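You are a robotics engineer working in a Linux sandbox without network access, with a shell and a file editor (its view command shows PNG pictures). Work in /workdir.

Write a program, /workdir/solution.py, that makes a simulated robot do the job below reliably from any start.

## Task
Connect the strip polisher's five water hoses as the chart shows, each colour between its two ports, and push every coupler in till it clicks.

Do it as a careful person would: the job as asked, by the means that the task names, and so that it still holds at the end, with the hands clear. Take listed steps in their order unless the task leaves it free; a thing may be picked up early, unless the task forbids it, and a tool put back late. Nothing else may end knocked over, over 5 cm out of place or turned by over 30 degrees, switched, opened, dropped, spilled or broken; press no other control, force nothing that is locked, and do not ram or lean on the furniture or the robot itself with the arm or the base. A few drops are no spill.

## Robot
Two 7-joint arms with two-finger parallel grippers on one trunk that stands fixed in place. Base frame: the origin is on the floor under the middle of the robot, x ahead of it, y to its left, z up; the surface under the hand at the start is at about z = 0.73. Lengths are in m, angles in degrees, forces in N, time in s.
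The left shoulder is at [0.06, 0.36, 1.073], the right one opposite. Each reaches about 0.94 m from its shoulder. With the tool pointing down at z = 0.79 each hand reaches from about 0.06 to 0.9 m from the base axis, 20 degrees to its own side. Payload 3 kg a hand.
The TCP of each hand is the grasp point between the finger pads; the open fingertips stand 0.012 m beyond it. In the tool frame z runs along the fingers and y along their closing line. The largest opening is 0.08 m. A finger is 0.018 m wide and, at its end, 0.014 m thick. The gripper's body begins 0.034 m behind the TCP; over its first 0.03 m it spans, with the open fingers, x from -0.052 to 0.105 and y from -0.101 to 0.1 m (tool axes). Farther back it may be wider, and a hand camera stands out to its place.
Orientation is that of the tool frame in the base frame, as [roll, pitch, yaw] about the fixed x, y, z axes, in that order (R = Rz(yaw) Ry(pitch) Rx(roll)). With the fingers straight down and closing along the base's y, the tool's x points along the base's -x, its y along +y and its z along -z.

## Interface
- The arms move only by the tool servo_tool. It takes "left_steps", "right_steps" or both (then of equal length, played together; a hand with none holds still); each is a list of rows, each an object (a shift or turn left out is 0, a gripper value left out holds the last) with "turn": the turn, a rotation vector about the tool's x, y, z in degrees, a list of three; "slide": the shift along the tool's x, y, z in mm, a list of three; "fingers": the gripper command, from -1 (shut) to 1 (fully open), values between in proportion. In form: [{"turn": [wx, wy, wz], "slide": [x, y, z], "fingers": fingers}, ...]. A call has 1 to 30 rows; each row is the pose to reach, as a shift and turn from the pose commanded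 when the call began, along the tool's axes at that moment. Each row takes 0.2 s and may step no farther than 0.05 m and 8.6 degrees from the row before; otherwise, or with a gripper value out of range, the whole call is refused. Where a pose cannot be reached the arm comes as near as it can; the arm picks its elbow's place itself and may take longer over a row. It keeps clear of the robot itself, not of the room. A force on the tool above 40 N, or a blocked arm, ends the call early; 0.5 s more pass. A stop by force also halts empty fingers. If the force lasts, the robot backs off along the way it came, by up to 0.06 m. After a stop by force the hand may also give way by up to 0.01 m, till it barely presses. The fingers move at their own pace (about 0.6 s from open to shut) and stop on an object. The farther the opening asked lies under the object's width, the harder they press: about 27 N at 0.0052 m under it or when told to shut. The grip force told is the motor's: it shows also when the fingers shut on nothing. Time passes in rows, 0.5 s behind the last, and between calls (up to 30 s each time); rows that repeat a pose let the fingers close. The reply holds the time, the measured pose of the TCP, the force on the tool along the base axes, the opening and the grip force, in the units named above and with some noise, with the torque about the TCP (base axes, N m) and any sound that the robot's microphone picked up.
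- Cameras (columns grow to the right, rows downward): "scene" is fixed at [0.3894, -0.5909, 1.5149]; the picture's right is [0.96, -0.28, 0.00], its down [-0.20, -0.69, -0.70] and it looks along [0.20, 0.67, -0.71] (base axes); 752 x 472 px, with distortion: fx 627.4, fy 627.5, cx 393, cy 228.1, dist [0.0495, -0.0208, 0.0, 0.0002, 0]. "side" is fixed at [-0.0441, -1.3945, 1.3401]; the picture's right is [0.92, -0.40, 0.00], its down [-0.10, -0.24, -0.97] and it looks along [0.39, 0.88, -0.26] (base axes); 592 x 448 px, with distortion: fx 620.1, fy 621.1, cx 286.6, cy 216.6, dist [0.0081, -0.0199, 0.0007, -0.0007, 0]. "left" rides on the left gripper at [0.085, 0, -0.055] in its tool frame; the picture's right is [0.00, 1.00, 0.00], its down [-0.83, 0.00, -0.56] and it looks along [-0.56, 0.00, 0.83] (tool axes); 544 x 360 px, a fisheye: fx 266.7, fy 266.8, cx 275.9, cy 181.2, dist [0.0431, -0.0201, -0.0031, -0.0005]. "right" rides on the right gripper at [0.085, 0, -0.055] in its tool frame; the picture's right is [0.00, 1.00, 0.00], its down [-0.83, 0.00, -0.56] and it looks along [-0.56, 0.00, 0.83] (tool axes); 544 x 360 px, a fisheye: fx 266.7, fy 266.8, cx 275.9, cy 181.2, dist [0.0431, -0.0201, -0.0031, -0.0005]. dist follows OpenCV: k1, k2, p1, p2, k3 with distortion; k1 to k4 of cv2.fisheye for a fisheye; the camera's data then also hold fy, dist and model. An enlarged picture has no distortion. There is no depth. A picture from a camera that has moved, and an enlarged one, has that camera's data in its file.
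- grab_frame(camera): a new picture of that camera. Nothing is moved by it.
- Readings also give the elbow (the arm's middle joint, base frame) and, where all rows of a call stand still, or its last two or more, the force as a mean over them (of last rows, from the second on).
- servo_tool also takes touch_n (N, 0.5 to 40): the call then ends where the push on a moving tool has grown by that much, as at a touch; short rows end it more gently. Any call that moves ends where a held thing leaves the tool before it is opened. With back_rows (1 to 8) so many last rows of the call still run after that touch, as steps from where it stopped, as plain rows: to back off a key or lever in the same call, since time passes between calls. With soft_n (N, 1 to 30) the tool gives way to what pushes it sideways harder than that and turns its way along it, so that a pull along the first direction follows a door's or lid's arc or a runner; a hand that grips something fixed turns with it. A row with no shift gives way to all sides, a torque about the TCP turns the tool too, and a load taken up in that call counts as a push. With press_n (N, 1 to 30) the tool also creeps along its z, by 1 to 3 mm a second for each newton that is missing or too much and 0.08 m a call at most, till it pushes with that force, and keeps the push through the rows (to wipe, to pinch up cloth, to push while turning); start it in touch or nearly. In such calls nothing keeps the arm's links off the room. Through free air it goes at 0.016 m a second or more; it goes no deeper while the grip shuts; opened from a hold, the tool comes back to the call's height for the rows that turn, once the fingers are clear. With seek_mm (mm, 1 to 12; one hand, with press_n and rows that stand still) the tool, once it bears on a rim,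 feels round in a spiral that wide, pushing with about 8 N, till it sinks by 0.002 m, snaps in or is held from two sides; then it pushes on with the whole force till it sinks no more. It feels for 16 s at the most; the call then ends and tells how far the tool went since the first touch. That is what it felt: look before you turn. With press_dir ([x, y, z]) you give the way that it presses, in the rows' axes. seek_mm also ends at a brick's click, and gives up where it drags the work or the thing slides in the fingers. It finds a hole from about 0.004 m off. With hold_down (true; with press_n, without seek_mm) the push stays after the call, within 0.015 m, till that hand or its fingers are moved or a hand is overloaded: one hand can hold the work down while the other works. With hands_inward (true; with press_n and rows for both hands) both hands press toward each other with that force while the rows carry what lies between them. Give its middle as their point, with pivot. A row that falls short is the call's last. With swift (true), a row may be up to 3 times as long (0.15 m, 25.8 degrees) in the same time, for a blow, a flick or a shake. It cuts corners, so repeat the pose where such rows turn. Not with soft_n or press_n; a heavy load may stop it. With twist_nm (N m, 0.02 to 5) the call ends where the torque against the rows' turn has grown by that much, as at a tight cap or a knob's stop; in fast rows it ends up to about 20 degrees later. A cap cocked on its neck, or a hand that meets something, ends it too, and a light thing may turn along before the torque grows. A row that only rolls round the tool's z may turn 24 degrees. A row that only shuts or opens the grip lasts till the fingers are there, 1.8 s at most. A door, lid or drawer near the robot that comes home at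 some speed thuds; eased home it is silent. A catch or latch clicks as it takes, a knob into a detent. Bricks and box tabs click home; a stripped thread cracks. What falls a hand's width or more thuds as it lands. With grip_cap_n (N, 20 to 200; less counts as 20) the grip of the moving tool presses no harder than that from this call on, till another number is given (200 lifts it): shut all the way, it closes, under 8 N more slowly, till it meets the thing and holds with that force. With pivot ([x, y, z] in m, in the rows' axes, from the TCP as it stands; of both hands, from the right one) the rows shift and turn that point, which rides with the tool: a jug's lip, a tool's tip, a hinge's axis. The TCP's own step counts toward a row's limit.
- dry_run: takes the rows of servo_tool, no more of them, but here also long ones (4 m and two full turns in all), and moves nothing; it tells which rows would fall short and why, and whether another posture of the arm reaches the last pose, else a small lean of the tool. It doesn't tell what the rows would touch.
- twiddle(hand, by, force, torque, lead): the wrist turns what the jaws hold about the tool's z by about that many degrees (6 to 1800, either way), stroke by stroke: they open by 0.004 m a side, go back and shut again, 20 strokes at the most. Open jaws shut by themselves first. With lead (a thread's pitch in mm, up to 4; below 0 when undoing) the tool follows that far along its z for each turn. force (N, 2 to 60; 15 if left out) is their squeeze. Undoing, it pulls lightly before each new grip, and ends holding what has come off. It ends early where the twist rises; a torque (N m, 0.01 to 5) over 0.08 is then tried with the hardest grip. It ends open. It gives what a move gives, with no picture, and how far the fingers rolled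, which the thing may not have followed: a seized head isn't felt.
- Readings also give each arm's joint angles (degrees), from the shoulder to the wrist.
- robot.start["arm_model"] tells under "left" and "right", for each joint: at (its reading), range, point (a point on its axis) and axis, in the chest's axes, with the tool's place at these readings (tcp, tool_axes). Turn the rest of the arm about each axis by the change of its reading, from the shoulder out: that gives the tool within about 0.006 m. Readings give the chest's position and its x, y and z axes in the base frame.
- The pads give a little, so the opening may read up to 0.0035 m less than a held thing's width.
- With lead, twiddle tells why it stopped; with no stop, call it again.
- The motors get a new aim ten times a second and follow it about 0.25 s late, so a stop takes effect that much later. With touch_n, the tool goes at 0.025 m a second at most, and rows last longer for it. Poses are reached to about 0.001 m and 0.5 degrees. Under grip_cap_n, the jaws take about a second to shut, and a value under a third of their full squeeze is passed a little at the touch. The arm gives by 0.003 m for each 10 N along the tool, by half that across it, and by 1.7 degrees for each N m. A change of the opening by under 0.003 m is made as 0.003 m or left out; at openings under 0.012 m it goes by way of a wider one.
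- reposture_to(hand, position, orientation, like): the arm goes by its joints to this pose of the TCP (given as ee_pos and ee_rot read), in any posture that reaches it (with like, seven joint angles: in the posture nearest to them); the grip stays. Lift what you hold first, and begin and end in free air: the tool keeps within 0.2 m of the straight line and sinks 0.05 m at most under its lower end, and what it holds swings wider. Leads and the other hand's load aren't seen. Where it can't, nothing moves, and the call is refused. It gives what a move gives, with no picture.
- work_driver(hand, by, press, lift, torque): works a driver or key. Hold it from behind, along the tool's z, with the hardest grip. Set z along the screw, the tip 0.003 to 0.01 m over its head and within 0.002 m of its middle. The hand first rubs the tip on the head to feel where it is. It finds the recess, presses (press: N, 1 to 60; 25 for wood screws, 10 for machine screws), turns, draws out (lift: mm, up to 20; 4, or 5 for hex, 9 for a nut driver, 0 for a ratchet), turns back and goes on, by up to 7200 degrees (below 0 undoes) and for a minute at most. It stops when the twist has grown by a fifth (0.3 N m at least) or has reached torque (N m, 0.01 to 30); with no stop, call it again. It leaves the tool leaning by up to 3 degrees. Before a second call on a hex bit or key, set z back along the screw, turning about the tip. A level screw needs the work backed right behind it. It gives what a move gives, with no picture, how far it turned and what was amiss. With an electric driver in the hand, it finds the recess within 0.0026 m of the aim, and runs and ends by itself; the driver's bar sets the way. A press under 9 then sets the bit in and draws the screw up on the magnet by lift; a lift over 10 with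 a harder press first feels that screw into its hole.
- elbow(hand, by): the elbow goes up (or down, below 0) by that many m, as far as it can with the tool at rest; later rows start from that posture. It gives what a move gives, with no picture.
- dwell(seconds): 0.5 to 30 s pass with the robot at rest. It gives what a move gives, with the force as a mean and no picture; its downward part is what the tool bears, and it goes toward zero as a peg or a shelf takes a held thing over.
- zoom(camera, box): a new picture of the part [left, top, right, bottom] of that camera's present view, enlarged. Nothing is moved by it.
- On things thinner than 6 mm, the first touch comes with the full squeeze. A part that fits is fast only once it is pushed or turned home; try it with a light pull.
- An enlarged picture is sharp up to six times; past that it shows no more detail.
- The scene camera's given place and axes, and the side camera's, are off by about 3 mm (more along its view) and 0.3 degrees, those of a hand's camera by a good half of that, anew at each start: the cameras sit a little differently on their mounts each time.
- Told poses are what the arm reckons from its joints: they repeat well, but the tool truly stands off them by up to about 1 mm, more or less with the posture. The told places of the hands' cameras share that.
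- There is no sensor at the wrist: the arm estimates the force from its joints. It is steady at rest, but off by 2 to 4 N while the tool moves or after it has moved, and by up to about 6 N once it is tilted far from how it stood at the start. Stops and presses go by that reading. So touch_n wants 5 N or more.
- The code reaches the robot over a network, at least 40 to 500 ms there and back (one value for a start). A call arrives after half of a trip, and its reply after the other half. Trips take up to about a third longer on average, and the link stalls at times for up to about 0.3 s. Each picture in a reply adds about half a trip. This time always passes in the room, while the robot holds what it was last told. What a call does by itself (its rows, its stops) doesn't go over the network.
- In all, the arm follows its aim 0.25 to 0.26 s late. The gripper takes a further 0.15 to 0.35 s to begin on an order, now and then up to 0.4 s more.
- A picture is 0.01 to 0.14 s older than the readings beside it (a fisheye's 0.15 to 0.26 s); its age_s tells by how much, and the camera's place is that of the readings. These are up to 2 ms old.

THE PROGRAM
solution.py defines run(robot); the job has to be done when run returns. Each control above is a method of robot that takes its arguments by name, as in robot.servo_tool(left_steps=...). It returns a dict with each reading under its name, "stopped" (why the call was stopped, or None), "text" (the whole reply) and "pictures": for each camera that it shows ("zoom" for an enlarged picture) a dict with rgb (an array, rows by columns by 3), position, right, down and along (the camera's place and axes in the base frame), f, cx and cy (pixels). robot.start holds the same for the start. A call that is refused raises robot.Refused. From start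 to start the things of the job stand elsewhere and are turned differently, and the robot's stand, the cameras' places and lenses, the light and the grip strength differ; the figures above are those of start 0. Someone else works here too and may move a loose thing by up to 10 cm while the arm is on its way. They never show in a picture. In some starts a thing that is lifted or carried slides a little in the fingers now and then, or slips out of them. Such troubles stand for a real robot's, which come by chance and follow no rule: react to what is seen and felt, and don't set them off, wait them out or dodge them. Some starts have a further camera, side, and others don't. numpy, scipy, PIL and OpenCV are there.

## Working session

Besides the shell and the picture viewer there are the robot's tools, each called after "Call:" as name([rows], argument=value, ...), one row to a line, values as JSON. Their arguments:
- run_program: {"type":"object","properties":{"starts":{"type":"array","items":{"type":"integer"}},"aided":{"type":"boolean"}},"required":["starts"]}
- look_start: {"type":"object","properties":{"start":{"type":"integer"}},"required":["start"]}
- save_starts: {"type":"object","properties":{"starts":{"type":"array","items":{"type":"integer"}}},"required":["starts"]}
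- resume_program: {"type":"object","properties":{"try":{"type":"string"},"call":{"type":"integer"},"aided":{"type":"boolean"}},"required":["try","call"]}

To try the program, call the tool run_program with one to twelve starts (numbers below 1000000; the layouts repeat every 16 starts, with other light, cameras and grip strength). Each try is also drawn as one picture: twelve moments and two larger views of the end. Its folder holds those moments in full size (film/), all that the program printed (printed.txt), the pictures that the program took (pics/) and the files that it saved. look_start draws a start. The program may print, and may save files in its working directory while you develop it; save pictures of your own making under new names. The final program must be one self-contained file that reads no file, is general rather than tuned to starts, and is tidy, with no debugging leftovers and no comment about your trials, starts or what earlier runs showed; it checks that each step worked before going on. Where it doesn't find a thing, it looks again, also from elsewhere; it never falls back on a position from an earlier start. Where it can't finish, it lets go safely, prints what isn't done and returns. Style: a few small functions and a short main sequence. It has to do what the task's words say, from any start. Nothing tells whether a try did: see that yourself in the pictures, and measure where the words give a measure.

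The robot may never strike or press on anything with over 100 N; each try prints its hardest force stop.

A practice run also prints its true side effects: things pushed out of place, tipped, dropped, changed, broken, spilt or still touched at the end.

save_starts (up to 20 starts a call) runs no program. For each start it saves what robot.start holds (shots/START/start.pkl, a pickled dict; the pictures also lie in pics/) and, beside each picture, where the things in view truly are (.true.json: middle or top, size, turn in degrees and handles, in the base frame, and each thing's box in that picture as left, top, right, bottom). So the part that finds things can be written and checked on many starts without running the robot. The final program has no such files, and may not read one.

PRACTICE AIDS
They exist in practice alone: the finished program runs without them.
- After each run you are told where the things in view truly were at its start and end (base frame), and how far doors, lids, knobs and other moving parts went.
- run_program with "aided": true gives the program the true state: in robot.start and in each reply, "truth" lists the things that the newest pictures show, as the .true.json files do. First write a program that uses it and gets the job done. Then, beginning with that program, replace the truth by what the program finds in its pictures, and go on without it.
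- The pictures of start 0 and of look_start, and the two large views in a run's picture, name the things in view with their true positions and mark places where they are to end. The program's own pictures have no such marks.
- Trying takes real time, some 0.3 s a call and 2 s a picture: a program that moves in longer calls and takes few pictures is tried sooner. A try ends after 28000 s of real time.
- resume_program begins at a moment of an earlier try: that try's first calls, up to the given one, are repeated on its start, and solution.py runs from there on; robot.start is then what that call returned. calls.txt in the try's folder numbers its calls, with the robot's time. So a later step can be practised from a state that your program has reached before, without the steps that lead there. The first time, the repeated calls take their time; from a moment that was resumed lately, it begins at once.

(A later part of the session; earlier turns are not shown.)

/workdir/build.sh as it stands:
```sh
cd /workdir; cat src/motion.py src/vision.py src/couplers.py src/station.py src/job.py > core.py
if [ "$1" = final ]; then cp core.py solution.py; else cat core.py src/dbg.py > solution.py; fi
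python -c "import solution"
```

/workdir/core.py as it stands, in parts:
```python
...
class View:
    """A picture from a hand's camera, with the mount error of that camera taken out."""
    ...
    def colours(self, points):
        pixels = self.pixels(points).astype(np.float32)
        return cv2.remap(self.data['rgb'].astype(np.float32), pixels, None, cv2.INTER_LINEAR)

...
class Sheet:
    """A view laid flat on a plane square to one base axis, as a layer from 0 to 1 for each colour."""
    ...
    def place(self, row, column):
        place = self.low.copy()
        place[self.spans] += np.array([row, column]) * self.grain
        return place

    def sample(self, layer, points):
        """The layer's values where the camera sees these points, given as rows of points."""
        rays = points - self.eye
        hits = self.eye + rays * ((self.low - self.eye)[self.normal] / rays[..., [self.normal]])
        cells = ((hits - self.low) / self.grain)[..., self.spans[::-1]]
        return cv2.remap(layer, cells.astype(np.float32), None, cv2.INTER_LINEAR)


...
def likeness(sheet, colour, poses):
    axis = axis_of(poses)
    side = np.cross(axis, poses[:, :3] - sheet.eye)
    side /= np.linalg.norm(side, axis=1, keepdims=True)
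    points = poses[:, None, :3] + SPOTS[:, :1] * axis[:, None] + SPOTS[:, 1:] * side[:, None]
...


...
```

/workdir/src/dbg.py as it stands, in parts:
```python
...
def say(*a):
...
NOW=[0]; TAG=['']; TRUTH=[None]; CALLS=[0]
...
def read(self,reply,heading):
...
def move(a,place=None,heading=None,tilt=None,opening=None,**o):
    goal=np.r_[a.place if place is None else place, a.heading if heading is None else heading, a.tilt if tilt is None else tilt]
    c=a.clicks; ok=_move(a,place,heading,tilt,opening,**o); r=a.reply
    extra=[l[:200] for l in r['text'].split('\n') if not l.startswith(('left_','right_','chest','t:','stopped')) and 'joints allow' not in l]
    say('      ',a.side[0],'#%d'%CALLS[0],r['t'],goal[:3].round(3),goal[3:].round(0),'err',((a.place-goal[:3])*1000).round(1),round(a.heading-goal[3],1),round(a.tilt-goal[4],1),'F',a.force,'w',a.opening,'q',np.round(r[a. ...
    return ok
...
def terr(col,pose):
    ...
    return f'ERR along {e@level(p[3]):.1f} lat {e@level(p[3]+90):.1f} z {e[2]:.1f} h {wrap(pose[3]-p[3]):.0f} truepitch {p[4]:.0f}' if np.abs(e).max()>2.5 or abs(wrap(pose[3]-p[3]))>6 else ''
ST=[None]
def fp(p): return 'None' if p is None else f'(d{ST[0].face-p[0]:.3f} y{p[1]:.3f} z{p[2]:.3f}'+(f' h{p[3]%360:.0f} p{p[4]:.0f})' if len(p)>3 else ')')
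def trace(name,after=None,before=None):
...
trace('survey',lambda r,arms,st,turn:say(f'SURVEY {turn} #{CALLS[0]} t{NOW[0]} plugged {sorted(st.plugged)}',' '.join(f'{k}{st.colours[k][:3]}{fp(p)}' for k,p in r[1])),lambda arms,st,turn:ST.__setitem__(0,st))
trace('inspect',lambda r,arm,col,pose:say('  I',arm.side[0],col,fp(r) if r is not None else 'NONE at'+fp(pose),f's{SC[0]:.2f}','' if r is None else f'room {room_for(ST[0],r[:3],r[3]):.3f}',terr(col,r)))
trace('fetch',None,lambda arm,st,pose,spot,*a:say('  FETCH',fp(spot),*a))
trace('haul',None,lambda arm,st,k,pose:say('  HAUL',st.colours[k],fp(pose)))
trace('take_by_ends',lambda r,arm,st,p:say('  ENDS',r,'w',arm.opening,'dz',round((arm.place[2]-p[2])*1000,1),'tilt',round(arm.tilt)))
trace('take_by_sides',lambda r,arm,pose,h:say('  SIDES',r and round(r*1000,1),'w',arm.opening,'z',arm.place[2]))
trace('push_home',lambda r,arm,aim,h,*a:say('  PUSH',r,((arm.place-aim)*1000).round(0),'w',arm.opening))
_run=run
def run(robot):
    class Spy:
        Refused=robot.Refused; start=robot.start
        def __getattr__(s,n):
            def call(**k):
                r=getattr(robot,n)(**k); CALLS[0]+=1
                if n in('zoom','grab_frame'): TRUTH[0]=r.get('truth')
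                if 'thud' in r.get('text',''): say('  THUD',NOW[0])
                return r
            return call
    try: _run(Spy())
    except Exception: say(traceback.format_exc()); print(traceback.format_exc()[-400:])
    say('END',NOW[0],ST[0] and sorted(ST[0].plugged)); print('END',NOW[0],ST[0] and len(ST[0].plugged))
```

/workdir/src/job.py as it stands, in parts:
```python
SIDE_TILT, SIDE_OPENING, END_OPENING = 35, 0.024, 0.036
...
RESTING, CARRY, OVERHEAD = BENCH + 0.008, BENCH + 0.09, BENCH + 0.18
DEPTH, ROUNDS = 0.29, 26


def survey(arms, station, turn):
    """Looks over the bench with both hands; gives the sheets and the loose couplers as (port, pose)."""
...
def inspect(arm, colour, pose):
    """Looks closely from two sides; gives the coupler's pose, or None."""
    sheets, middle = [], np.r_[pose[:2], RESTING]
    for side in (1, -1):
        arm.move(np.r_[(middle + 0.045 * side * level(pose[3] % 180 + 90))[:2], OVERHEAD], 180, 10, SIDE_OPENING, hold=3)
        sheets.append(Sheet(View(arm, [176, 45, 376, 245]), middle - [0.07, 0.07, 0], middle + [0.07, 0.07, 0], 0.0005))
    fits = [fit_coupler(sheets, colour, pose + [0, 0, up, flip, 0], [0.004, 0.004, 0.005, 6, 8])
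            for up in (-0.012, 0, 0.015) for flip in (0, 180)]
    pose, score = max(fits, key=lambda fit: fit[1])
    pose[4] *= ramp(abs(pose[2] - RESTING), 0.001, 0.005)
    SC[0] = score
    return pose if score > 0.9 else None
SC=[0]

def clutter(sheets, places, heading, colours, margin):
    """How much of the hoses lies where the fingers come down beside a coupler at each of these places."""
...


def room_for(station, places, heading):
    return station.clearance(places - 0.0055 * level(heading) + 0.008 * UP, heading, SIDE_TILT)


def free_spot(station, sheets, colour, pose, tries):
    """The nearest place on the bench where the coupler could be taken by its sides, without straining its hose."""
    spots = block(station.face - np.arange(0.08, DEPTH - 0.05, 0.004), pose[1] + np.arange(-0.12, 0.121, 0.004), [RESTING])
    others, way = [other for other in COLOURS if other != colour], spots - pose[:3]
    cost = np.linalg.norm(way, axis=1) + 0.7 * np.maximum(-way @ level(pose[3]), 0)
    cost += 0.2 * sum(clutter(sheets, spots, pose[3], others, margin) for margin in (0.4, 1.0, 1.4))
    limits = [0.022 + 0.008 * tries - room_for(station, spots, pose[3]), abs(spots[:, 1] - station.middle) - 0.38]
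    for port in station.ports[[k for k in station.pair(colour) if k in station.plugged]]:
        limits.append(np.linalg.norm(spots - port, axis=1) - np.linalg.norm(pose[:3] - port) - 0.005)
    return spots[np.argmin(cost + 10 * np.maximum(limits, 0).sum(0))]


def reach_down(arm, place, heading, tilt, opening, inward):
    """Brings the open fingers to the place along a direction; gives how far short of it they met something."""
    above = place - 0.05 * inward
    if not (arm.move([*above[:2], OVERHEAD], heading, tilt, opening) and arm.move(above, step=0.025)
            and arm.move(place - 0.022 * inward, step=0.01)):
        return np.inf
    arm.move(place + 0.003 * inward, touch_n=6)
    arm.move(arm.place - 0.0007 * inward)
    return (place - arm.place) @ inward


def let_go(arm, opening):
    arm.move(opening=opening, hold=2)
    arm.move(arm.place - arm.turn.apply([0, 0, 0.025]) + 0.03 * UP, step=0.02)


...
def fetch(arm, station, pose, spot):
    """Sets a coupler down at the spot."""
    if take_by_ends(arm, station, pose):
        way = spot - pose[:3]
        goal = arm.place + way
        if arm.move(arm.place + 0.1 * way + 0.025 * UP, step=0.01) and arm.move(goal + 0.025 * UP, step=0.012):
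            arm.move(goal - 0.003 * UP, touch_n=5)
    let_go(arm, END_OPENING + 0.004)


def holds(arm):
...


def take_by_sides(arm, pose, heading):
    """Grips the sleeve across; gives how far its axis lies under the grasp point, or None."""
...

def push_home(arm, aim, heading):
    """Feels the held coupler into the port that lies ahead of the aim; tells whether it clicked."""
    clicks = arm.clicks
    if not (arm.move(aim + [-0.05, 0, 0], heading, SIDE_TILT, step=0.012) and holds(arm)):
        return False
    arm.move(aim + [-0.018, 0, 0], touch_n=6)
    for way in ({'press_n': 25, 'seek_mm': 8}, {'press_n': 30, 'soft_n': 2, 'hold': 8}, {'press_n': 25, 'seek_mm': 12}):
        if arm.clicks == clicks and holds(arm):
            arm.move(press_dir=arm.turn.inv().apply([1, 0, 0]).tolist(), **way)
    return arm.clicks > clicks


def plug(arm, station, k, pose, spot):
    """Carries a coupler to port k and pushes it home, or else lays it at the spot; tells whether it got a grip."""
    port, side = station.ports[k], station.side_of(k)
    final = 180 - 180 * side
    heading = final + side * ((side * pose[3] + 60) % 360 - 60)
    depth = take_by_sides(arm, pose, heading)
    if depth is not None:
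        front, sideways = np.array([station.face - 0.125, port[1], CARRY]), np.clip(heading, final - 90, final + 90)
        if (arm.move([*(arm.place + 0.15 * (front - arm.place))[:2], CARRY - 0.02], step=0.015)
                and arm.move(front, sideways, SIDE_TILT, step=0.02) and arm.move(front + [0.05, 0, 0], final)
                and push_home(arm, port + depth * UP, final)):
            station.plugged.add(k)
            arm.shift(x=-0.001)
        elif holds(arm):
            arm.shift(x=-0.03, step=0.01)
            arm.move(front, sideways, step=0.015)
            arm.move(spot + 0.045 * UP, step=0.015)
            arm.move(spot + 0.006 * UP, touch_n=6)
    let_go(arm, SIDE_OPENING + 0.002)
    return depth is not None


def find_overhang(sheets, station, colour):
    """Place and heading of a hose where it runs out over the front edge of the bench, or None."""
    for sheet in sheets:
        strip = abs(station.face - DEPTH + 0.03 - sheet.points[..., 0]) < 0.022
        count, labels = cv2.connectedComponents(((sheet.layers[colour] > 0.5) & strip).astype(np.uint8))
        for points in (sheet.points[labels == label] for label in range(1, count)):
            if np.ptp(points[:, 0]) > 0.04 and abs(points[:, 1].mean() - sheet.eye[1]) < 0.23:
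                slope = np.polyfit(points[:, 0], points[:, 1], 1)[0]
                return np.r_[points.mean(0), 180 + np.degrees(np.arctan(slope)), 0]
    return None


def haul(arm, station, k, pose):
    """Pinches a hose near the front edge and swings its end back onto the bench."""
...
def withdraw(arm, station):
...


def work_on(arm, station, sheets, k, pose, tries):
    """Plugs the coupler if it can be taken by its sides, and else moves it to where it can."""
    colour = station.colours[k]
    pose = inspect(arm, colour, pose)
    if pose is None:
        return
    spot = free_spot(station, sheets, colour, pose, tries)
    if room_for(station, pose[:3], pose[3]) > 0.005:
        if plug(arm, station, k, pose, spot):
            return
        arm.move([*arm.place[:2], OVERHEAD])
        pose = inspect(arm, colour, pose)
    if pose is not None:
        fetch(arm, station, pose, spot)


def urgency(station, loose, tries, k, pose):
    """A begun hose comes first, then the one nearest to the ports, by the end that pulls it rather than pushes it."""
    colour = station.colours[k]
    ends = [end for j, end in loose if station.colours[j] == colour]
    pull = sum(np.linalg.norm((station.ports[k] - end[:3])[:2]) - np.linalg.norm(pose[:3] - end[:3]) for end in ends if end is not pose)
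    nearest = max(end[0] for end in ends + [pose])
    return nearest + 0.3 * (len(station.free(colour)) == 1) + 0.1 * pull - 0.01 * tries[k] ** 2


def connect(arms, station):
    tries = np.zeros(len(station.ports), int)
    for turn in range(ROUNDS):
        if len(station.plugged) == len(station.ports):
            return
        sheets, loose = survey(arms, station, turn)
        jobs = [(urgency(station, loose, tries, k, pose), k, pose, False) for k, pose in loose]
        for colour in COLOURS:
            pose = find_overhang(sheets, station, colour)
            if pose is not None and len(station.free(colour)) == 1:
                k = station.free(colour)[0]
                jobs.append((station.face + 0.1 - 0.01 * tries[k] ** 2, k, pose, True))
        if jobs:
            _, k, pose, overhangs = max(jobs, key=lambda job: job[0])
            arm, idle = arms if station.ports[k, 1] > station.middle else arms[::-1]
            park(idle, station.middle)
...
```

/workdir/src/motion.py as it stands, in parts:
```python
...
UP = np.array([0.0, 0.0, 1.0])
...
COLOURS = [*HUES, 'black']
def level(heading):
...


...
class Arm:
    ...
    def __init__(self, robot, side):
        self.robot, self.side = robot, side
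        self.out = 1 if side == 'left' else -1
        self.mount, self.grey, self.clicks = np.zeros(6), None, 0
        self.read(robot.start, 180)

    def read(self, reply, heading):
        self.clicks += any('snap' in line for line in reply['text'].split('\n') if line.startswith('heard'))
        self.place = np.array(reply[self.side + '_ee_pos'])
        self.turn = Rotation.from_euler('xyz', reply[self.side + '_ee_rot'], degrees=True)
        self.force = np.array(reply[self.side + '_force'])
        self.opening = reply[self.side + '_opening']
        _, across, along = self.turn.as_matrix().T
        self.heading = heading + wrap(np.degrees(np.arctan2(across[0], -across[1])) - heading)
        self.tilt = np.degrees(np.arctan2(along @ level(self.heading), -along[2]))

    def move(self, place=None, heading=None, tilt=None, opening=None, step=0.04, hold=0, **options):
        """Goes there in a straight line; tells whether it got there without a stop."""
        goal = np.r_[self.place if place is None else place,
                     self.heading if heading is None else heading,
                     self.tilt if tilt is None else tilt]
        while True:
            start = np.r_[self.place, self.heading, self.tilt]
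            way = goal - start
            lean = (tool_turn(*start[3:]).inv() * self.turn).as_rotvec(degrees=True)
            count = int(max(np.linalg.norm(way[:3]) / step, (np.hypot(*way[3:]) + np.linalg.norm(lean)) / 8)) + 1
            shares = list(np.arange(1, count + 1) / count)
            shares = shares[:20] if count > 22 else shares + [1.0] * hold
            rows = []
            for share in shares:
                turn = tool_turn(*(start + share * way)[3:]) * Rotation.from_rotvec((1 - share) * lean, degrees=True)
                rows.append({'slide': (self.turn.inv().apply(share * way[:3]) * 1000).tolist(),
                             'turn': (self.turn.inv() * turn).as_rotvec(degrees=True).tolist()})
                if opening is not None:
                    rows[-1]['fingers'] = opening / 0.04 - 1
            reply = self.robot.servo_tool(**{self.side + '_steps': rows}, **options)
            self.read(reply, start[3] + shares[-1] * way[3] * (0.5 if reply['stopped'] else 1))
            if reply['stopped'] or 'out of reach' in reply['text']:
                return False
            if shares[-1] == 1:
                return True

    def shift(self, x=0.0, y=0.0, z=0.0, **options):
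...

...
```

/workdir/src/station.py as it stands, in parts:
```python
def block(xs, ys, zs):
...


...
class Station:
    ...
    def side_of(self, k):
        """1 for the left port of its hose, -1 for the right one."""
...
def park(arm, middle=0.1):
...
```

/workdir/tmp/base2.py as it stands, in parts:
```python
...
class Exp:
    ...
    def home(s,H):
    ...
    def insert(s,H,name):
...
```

```bash
cd /workdir; cat > det.sh <<'E'
# det.sh run fromRound [toRound]
awk -v a="$2" -v b="${3:-$2}" '/^SURVEY/{on=($2>=a&&$2<=b)} on' /workdir/runs/$1/log.txt | sed -E 's/ +/ /g; s/\[ /[/g; s/([ [-])0\./\1./g; s/stopped in row ([0-9]+) \((left|right) hand\)/STOP\1/; s/the (left|right) tool went since the first touch/went/' | cut -c1-${4:-250}
E
sh det.sh 011_start0 5 | tail -n +5; sh det.sh 011_start3 11 | tail -n +8 | head -8;  for r in 011_start0 011_start3 011_start6 011_start14; do echo $r; grep -h "hardest" runs/$r/log.txt | grep -v "seek_mm" | grep -v touch_n | grep "stopped" | sed -E 's/ +/ /g' | cut -c1-260 | head; done
```

```text
 l #157 273.0 [.555 .161 .91 ] [283. 35.] err [-.1 -.8 .1] .1 -.2 F [1.5 1.1 .1] w .0232 q [16 10 2 136 65 32 65] 
 l #158 274.7 [.555 .161 .796] [283. 35.] err [.1 .4 .3] -.4 .4 F [2.5 1.5 -1.2] w .0232 q [14 26 5 130 82 28 45] 
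 l #159 275.9 [.555 .161 .768] [282. 35.] err [-.1 -.4 -.7] .0 -.1 F [1.2 .3 -.4] w .0232 q [14 31 6 128 85 27 40] 
 l #160 277.5 [.555 .161 .743] [282. 35.] err [.9 . 10.3] .0 .0 F [2.3 .2 2.8] w .0232 q [13 33 6 126 87 27 38] touch_n STOP1: the force on the tool changed by as much as was asked; the c
 l #161 278.3 [.556 .161 .754] [282. 35.] err [-1.5 .7 -.7] .0 -.1 F [1.3 1.8 .1] w .023 q [13 33 6 126 88 26 37] 
 l #162 279.7 [.554 .161 .753] [282. 35.] err [1.2 -.3 .6] -.1 -.0 F [1.4 .9 .5] w .0149 q [13 33 6 126 87 26 38] 
 SIDES 14.8 w .0149 z .7538
 l #163 280.7 [.555 .181 .8 ] [282. 35.] err [-1.6 -9.4 -21.2] .1 -.2 F [.5 -.3 -2.4] w .0 q [13 29 5 129 83 28 42] STOP3: the held thing left the tool; the commanded pose is now the 
 l #164 281.9 [.554 .172 .779] [282. 35.] err [.2 .2 .5] .0 .0 F [-.1 -.3 -1.4] w .0259 q [13 29 5 129 83 28 42] 
 l #165 283.2 [.551 .186 .83 ] [282. 35.] err [-.3 .2 -.8] .1 .3 F [2.4 -1.6 .2] w .0259 q [13 20 4 134 77 30 48] 
 l #166 284.4 [.551 .186 .91 ] [283. 35.] err [-.4 -.6 .5] .1 -.3 F [.7 .3 -.6] w .0259 q [14 8 2 138 64 34 63] 
 l #167 285.4 [.509 .186 .93 ] [270. 35.] err [.6 .8 -.3] -.3 .1 F [.9 . -1. ] w .0259 q [13 2 1 142 56 42 59] 
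 l #169 289.0 [.544 .317 .98 ] [180. 15.] err [-.1 -.7 -.2] .4 -.1 F [1.9 1.4 1.1] w .023 q [8 4 -3 125 1 66 4] 
 r #171 291.7 [.544 -.063 .98 ] [180. 15.] err [.4 .7 -.4] -.1 .0 F [.6 -.1 .8] w .0234 q [17 17 13 109 4 68 28] 
 r #330 605.7 [.482 .097 .74 ] [271. 36.] err [-.1 -.2 4.8] .0 .1 F [1.9 1.5 . ] w .0235 q [44 58 12 77 -31 79 -22] touch_n STOP1: the force on the tool changed by as much as was asked; the stops so far: 4, the hardest at 45 N
 r #331 606.6 [.482 .097 .746] [271. 36.] err [.3 .4 .5] -.0 .0 F [2.4 1.1 -.3] w .0235 q [45 58 12 77 -32 79 -21] stops so far: 4, the hardest at 45 N
 r #332 608.1 [.483 .097 .746] [271. 36.] err [. . .] .0 -.1 F [1.8 1.4 .3] w .0155 q [44 58 12 77 -31 79 -22] stops so far: 4, the hardest at 45 N
 SIDES 10.5 w .0155 z .7462
 r #333 609.5 [.493 .108 .8 ] [271. 36.] err [-.3 .1 -.5] -.1 .0 F [1.9 .9 -.8] w .0155 q [45 55 12 74 -30 84 -24] stops so far: 4, the hardest at 45 N
 r #334 611.4 [.553 .168 .82 ] [271. 35.] err [-11.6 -11.6 -3.5] -.0 .2 F [1.5 2.1 .1] w .0155 q [52 78 4 28 -25 102 -36] right hand out of reach, approached as far as the arm can: row 5 (row 5: the arm is stretched; short by .016 m and .0 degrees) s
 r #335 612.9 [.511 .156 .816] [271. 35.] err [.6 -.9 . ] -.1 -.3 F [1.7 1.7 -.2] w .0155 q [52 65 6 52 -25 93 -30] stops so far: 4, the hardest at 45 N
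 r #336 614.0 [.553 .168 .82 ] [271. 35.] err [-20.7 -6.4 -1.6] -.0 .2 F [1. 1.6 1.3] w .0155 q [53 78 5 29 -25 102 -35] right hand out of reach, approached as far as the arm can: row 2 (row 2: the arm is stretched; short by .007 m and .0 degrees) st
011_start0
011_start3
 l #68 135.7 [0.65 0.483 0.846] [-0. 33.] err [ 13.7 1.1 -45.7] 0.2 -0.4 F [0.1 1.8 0. ] w 0.0262 q [ -31 42 12 102 -144 -8 -59] stopped in row 3 (left hand): the force on the tool passed its limit at 40 N (the readings stops so far: 1, the hardest at 40 N
 l #235 432.4 [0.643 0.354 0.91 ] [-1. 33.] err [ -2.9 6.3 -14.5] 1.0 -1.1 F [1.3 1.4 0.1] w 0.0265 q [ 12 25 -22 114 -129 -16 -52] stopped in row 2 (left hand): the force on the tool passed its limit at 45 N (the readings heard: pop stops so far: 4, the harde
011_start6
 r #144 284.7 [ 0.662 -0.165 0.79 ] [360. 34.] err [2. 0. 1.7] -0.2 0.0 F [-0.9 1.4 -1. ] w 0.0219 q [ 11 38 2 111 -103 8 -68] stopped in row 3 (right hand): the force on the tool passed its limit at 40 N (the reading stops so far: 1, the hardest at 40 N
011_start14
 l #308 566.4 [0.603 0.296 0.82 ] [274. 35.] err [ 6.1 -49.1 -5.4] 1.0 0.6 F [-1. -8.1 -6.7] w 0.0159 q [ -2 28 8 123 59 38 49] stopped in row 7 (left hand): the force on the tool passed its limit at 46 N (the readings stops so far: 2, the hardest at 46 N
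```

```bash
cd /workdir; python tmp/map.py 3 011_start0@3:15:2 011_start3@0:12:1 011_start14@6:15
```

```text
(no output)
```

View /workdir/tmp/a.png

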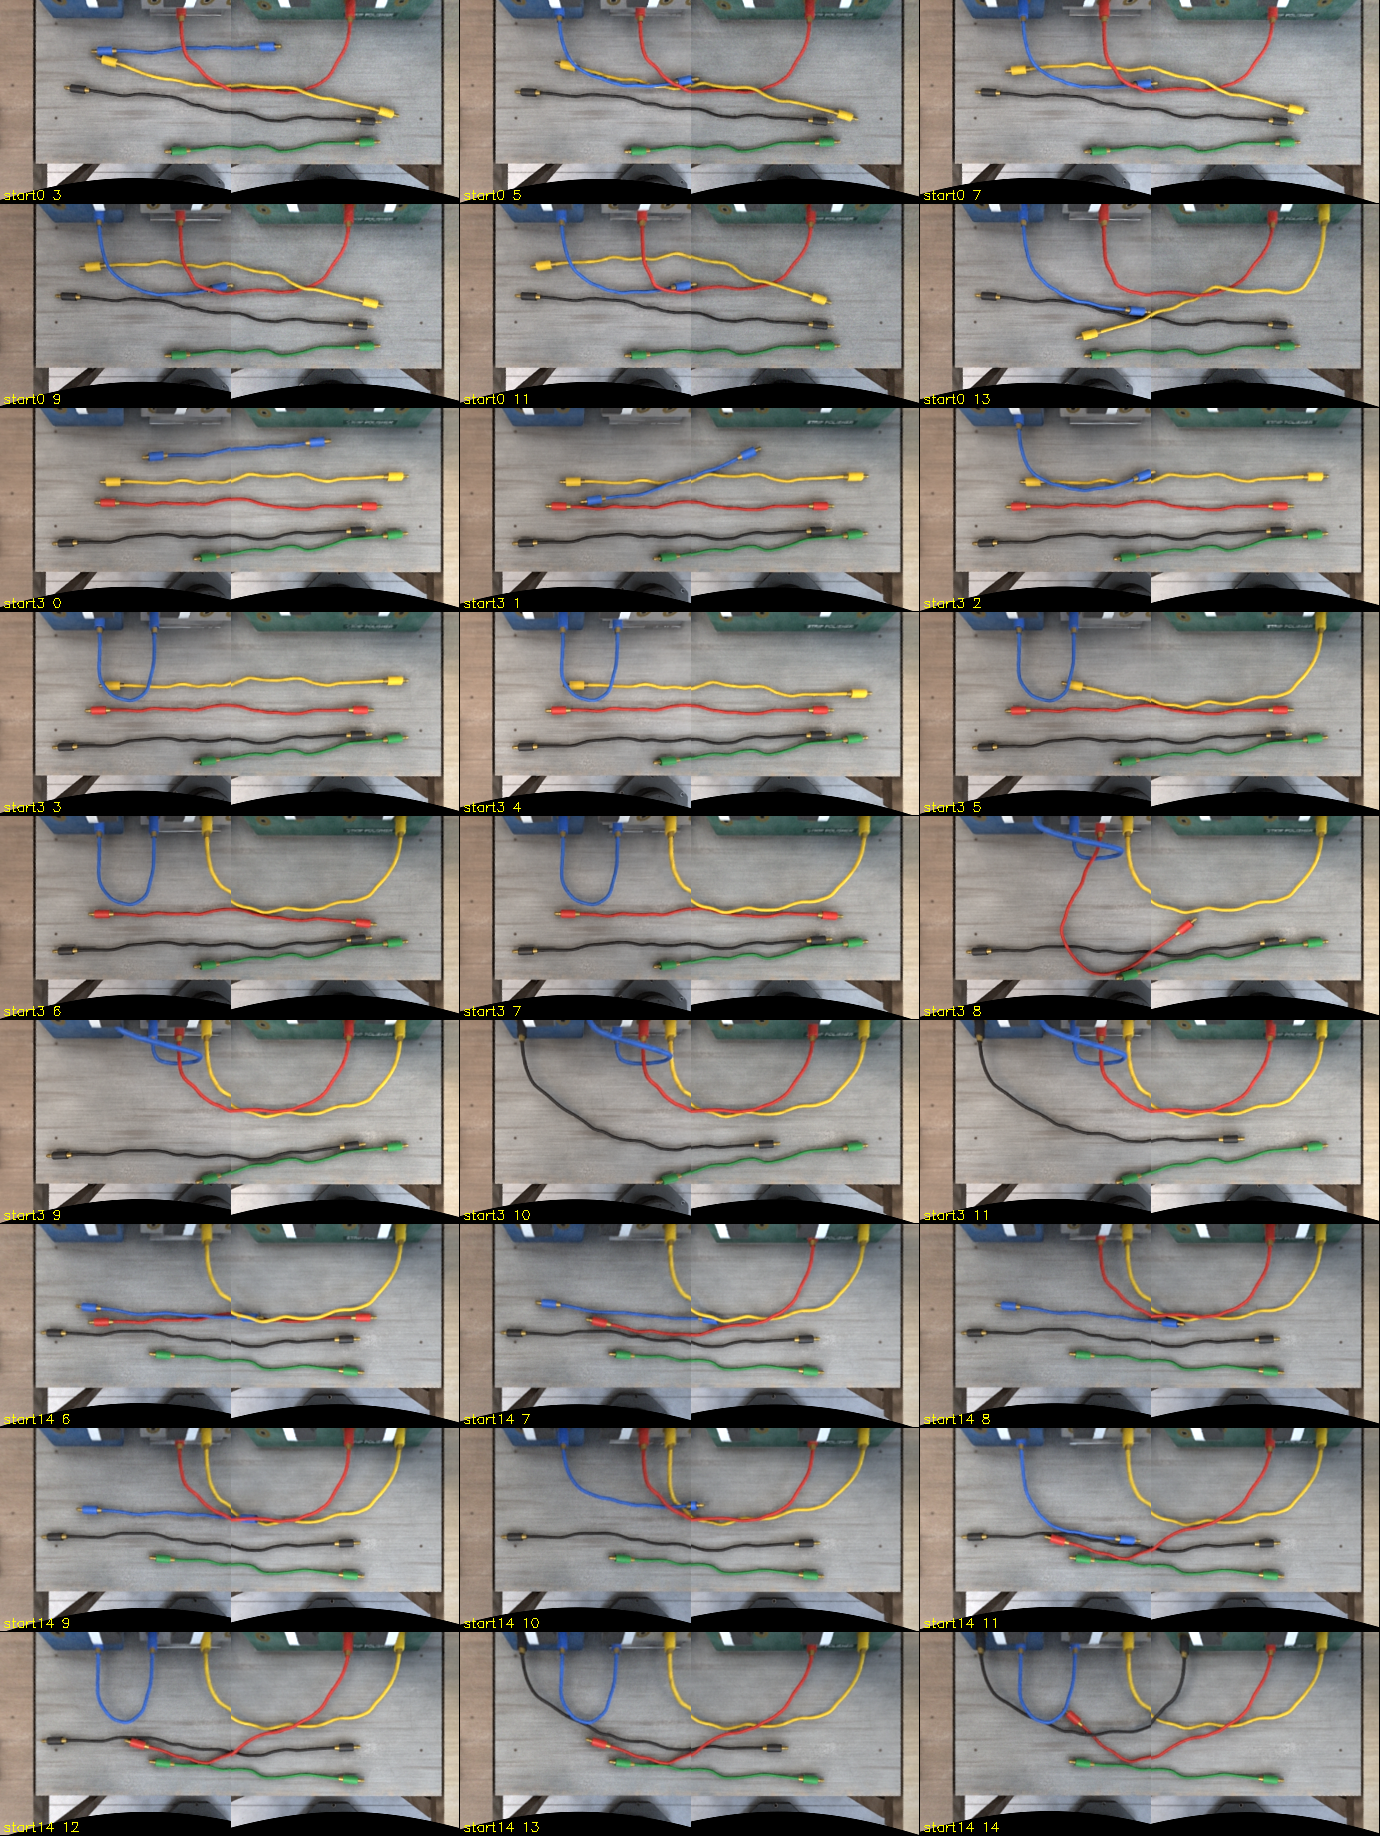

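```bash
cd /workdir; python - <<'E'
s=open('src/motion.py').read()
s=s.replace("self.mount, self.grey, self.clicks = np.zeros(6), None, 0","self.mount, self.grey, self.heard = np.zeros(6), None, ''")
s=s.replace("        self.clicks += any('snap' in line for line in reply['text'].split('\\n') if line.startswith('heard'))\n","        self.heard += ''.join(line for line in reply['text'].split('\\n') if line.startswith('heard'))\n")
s=s.replace('''            if reply['stopped'] or 'out of reach' in reply['text']:
                return False
            if shares[-1] == 1:
                return True
''','''            if reply['stopped'] or shares[-1] == 1 or 'out of reach' in reply['text']:
                return not reply['stopped']
''').replace("tells whether it got there without a stop","tells whether it went without a stop")
open('src/motion.py','w').write(s)

s=open('src/job.py').read()
def rep(a,b,n=1):
    global s
    assert a in s,a
    s=s.replace(a,b)
def sub(start,end,new):
    global s
    a=s.index(start); b=s.index(end,a); s=s[:a]+new+s[b:]
rep("DEPTH, ROUNDS = 0.29, 26\n","DEPTH, ROUNDS = 0.29, 28\nORDER = (8, 9, 1, 2, 4, 3, 0, 6, 7, 5)\nBEHIND = 0.007\n")
rep("0.0055 *","BEHIND *")
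rep('''    return pose if score > 0.9 else None
''','''    return (pose if score > 0.9 else None), sheets
''')
rep('''def room_for(''','''def covered(sheets, colour, pose):
    """Whether another hose hangs in the air where the fingers would come down."""
    ahead, aside, up = block(np.linspace(-0.025, 0.008, 12), np.linspace(-0.019, 0.019, 14), np.linspace(0.01, 0.05, 11)).T
    points = (pose[:3] + np.c_[ahead, aside, up] @ [level(pose[3]), level(pose[3] + 90), UP])[None]
    COV[0] = [int((np.minimum(*(sheet.sample(sheet.layers[other], points) for sheet in sheets)) > 0.6).sum()) if other != colour else 0 for other in COLOURS]
    return max(COV[0]) > 8
COV=[0]


def room_for(''')
rep('''    cost += 0.2 * sum(clutter(sheets, spots, pose[3], others, margin) for margin in (0.4, 1.0, 1.4))
    limits = [0.022 + 0.008 * tries - room_for(station, spots, pose[3]), abs(spots[:, 1] - station.middle) - 0.38]
''','''    cost += 0.25 * sum(clutter(sheets, spots, pose[3], others, margin) for margin in (0.4, 1.0, 1.4))
    aloft = [other for other in others if len(station.free(other)) < 2]
    cost += 0.25 * sum(clutter(sheets, spots + 0.025 * UP, pose[3], aloft, margin) for margin in (0.4, 1.0, 1.4) if aloft)
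    limits = [0.022 + 0.005 * min(tries, 4) - room_for(station, spots, pose[3]), abs(spots[:, 1] - station.middle) - 0.38,
              0.02 + 0.01 * min(tries, 5) - np.linalg.norm(way, axis=1)]
''')
rep('''    if not (arm.move([*above[:2], OVERHEAD], heading, tilt, opening) and arm.move(above, step=0.025)
            and arm.move(place - 0.022 * inward, step=0.01)):
        return np.inf
''','''    if not (arm.move([*above[:2], OVERHEAD], heading, tilt, opening) and arm.move(above, heading, tilt, step=0.025)
            and np.linalg.norm(arm.place - above) < 0.004 and arm.move(place - 0.022 * inward, heading, tilt, step=0.01)):
        return np.inf
''')
rep('''        if arm.move(arm.place + 0.1 * way + 0.025 * UP, step=0.01) and arm.move(goal + 0.025 * UP, step=0.012):
            arm.move(goal - 0.003 * UP, touch_n=5)
''','''        if carry(arm, arm.place + 0.1 * way + 0.025 * UP):
            carry(arm, goal + 0.025 * UP)
        arm.move([*arm.place[:2], goal[2] - 0.003], touch_n=5)
''')
rep('''def let_go(''','''def carry(arm, place, heading=None, tilt=None):
    """Moves what is held, and stops where its hose snags."""
    return arm.move(place, heading, tilt, touch_n=12)


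def let_go(''')
sub('def push_home','def find_overhang','''def push_home(arm, aim, heading):
    """Feels the held coupler into the port that lies ahead of the aim; tells whether it clicked."""
    clicks = arm.heard.count('snap')
    if not (carry(arm, aim + [-0.05, 0, 0], heading, SIDE_TILT) and holds(arm)):
        return False
    arm.move(aim + [-0.018, 0, 0], touch_n=6)
    for way in ({'press_n': 20, 'seek_mm': 8}, {'press_n': 30, 'soft_n': 2, 'hold': 8}, {'press_n': 25, 'seek_mm': 12}):
        if arm.heard.count('snap') == clicks and holds(arm):
            arm.move(press_dir=arm.turn.inv().apply([1, 0, 0]).tolist(), **way)
    return arm.heard.count('snap') > clicks


def plug(arm, station, k, pose, spot):
    """Carries a coupler to port k and pushes it home, or else lays it at the spot; tells whether it got near the port."""
    port, side = station.ports[k], station.side_of(k)
    final = 180 - 180 * side
    heading = final + side * ((side * pose[3] + 60) % 360 - 60)
    front, sideways = np.array([station.face - 0.125, port[1], CARRY]), np.clip(heading, final - 80, final + 80)
    depth = take_by_sides(arm, pose, heading)
    lifted = depth is not None and carry(arm, [*(arm.place + 0.1 * (front - arm.place))[:2], CARRY - 0.015])
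    if lifted and carry(arm, front, sideways, SIDE_TILT) and carry(arm, front + [0.05, 0, 0], final):
        if push_home(arm, port + depth * UP, final):
            station.plugged.add(k)
            arm.shift(x=-0.0015)
        elif holds(arm):
            arm.move([front[0] + 0.05, *arm.place[1:]], step=0.01)
            carry(arm, front, sideways)
    if depth is not None and k not in station.plugged and holds(arm):
        carry(arm, spot + 0.045 * UP, heading)
        arm.move([*arm.place[:2], spot[2] + 0.006], touch_n=6)
    let_go(arm, SIDE_OPENING + 0.002)
    return lifted


''')
rep("abs(points[:, 1].mean() - sheet.eye[1]) < 0.23:","abs(points[:, 1].mean() - sheet.eye[1]) < 0.23 and abs(points[:, 1].mean() - station.middle) < 0.35:")
sub('def work_on','def run(robot)','''def work_on(arm, station, sheets, k, pose, tries):
    """Plugs the coupler if it can be taken by its sides, and else moves it to where it can."""
    colour = station.colours[k]
    pose, close = inspect(arm, colour, pose)
    if pose is None:
        return
    spot = free_spot(station, sheets, colour, pose, tries)
    if room_for(station, pose[:3], pose[3]) > 0.005 and (not covered(close, colour, pose) or tries % 3 == 2):
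        if plug(arm, station, k, pose, spot):
            return
        arm.move([*arm.place[:2], OVERHEAD])
        pose, _ = inspect(arm, colour, pose)
    if pose is not None:
        fetch(arm, station, pose, spot)


def stretch(arm, port, pose):
    """How far from its shoulder the wrist must go for this coupler and its port."""
    wrists = np.array([pose[:3] - 0.15 * level(pose[3]), pose[:3], port - [0.17, 0, 0]])
    return np.linalg.norm(wrists[:, :2] - [0.06, 0.36 * arm.out], axis=1).max()


def seating(arms, station):
    """Looks down on the plugged couplers; gives for each how much it looks like one that is home."""
    scores = {}
    for arm, idle in (arms, arms[::-1]):
        park(idle, station.middle)
        while (ports := [k for k in sorted(station.plugged - set(scores)) if arm.out < 0 or k < 7]):
            ports = [k for k in ports if station.ports[ports[0], 1] - station.ports[k, 1] < 0.12]
            middle = station.ports[ports].mean(0)
            arm.move([station.face - 0.01, middle[1], OVERHEAD + 0.02], 180, 10, SIDE_OPENING, hold=3)
            sheet = Sheet(View(arm, [166, 30, 386, 250]), middle - [0.08, 0.09, 0], middle + [0.02, 0.09, 0], 0.0005)
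            for k in ports:
                poses = np.array([[*(station.ports[k] - [back, 0, 0]), 0, 0] for back in np.arange(0.011, 0.03, 0.0005)])
                fits = likeness(sheet, station.colours[k], poses)
                scores[k] = (round(float(fits.max()), 2), round(float(station.face - poses[fits.argmax(), 0]) * 1000, 1))
        arm.move([station.face - 0.12, arm.place[1], OVERHEAD + 0.05])
    return scores


def connect(arms, station):
    tries, pops = np.zeros(len(station.ports), int), 0
    for turn in range(ROUNDS):
        if len(station.plugged) == len(station.ports) or sum(arm.heard.count('pop') for arm in arms) > pops:
            pops = sum(arm.heard.count('pop') for arm in arms)
            station.plugged = {k for k, fit in seating(arms, station).items() if fit[0] > 0.45}
        if len(station.plugged) == len(station.ports):
            return
        sheets, loose = survey(arms, station, turn)
        jobs = [(k, pose, False) for k, pose in loose]
        for colour in COLOURS:
            pose, free = find_overhang(sheets, station, colour), station.free(colour)
            if pose is not None and len(free) == 1 and (free[0] not in dict(loose) or tries[free[0]] % 3 == 2):
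                jobs.insert(0, (free[0], pose, True))
        if jobs:
            k, pose, overhangs = min(jobs, key=lambda job: ORDER.index(job[0]) + 1.5 * max(tries[job[0]] - 3, 0))
            arm, idle = sorted(arms, key=lambda arm: stretch(arm, station.ports[k], pose))
            park(idle, station.middle)
            if overhangs:
                haul(arm, station, k, pose)
            else:
                work_on(arm, station, sheets, k, pose, tries[k])
            withdraw(arm, station)
            tries[k] += 1


''')
open('src/job.py','w').write(s)

s=open('src/dbg.py').read()
rep("c=a.clicks; ","")
sub("trace('inspect'","trace('fetch'","""def _insp(r,arm,col,pose):
    r,sh=r
    if r is not None: covered(sh,col,r)
    say('  I',arm.side[0],col,fp(r) if r is not None else 'NONE at'+fp(pose),f's{SC[0]:.2f}' if SC[0]<1.2 else '','' if r is None else f'r{room_for(ST[0],r[:3],r[3])*1000:.0f}'+(f' cov{max(COV[0])}{COLOURS[np.argmax(COV[0])][:3]}' if max(COV[0]) else ''),terr(col,r))
trace('inspect',_insp)
trace('seating',lambda r,*a:say('  SEAT',' '.join(f'{k}:{v}' for k,v in r.items()).replace(', ','/')))
trace('carry',lambda r,arm,*a:r or say('  SNAG' if arm.opening>.004 else '  LOST',fp(arm.place)))
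""")
rep("""if 'thud' in r.get('text',''): say('  THUD',NOW[0])""","""for l in r.get('text','').split('\\n'):
                    if l.startswith('heard') and l!='heard: snap': say('  '+l.upper()[7:],NOW[0])
                if 'passed its limit' in (r.get('stopped') or ''): say('  FORCE#%d'%CALLS[0])""")
rep("say('  ENDS',r,'w',arm.opening,'dz',round((arm.place[2]-p[2])*1000,1),'tilt',round(arm.tilt))","r or say('  ENDS',r,'w',arm.opening,'dz',round((arm.place[2]-p[2])*1000,1),'tilt',round(arm.tilt))")
rep("say('  SIDES',r and round(r*1000,1),'w',arm.opening,'z',arm.place[2])","say('  SIDES',*([round(r*1000)] if r else ['no w',arm.opening,'dz',round((arm.place[2]-pose[2])*1000)]))")
rep("say('  PUSH',r,((arm.place-aim)*1000).round(0),'w',arm.opening)","say('  PUSH',r,*((arm.place-aim)*1000).round().astype(int)[:1 if r else 3],'n%d'%(CALLS[0]-C0[0]-2)),lambda *a:C0.__setitem__(0,CALLS[0])")
rep("ST=[None]","ST=[None]; C0=[0]")
open('src/dbg.py','w').write(s)
E
sh build.sh
```

```text
(no output)
```

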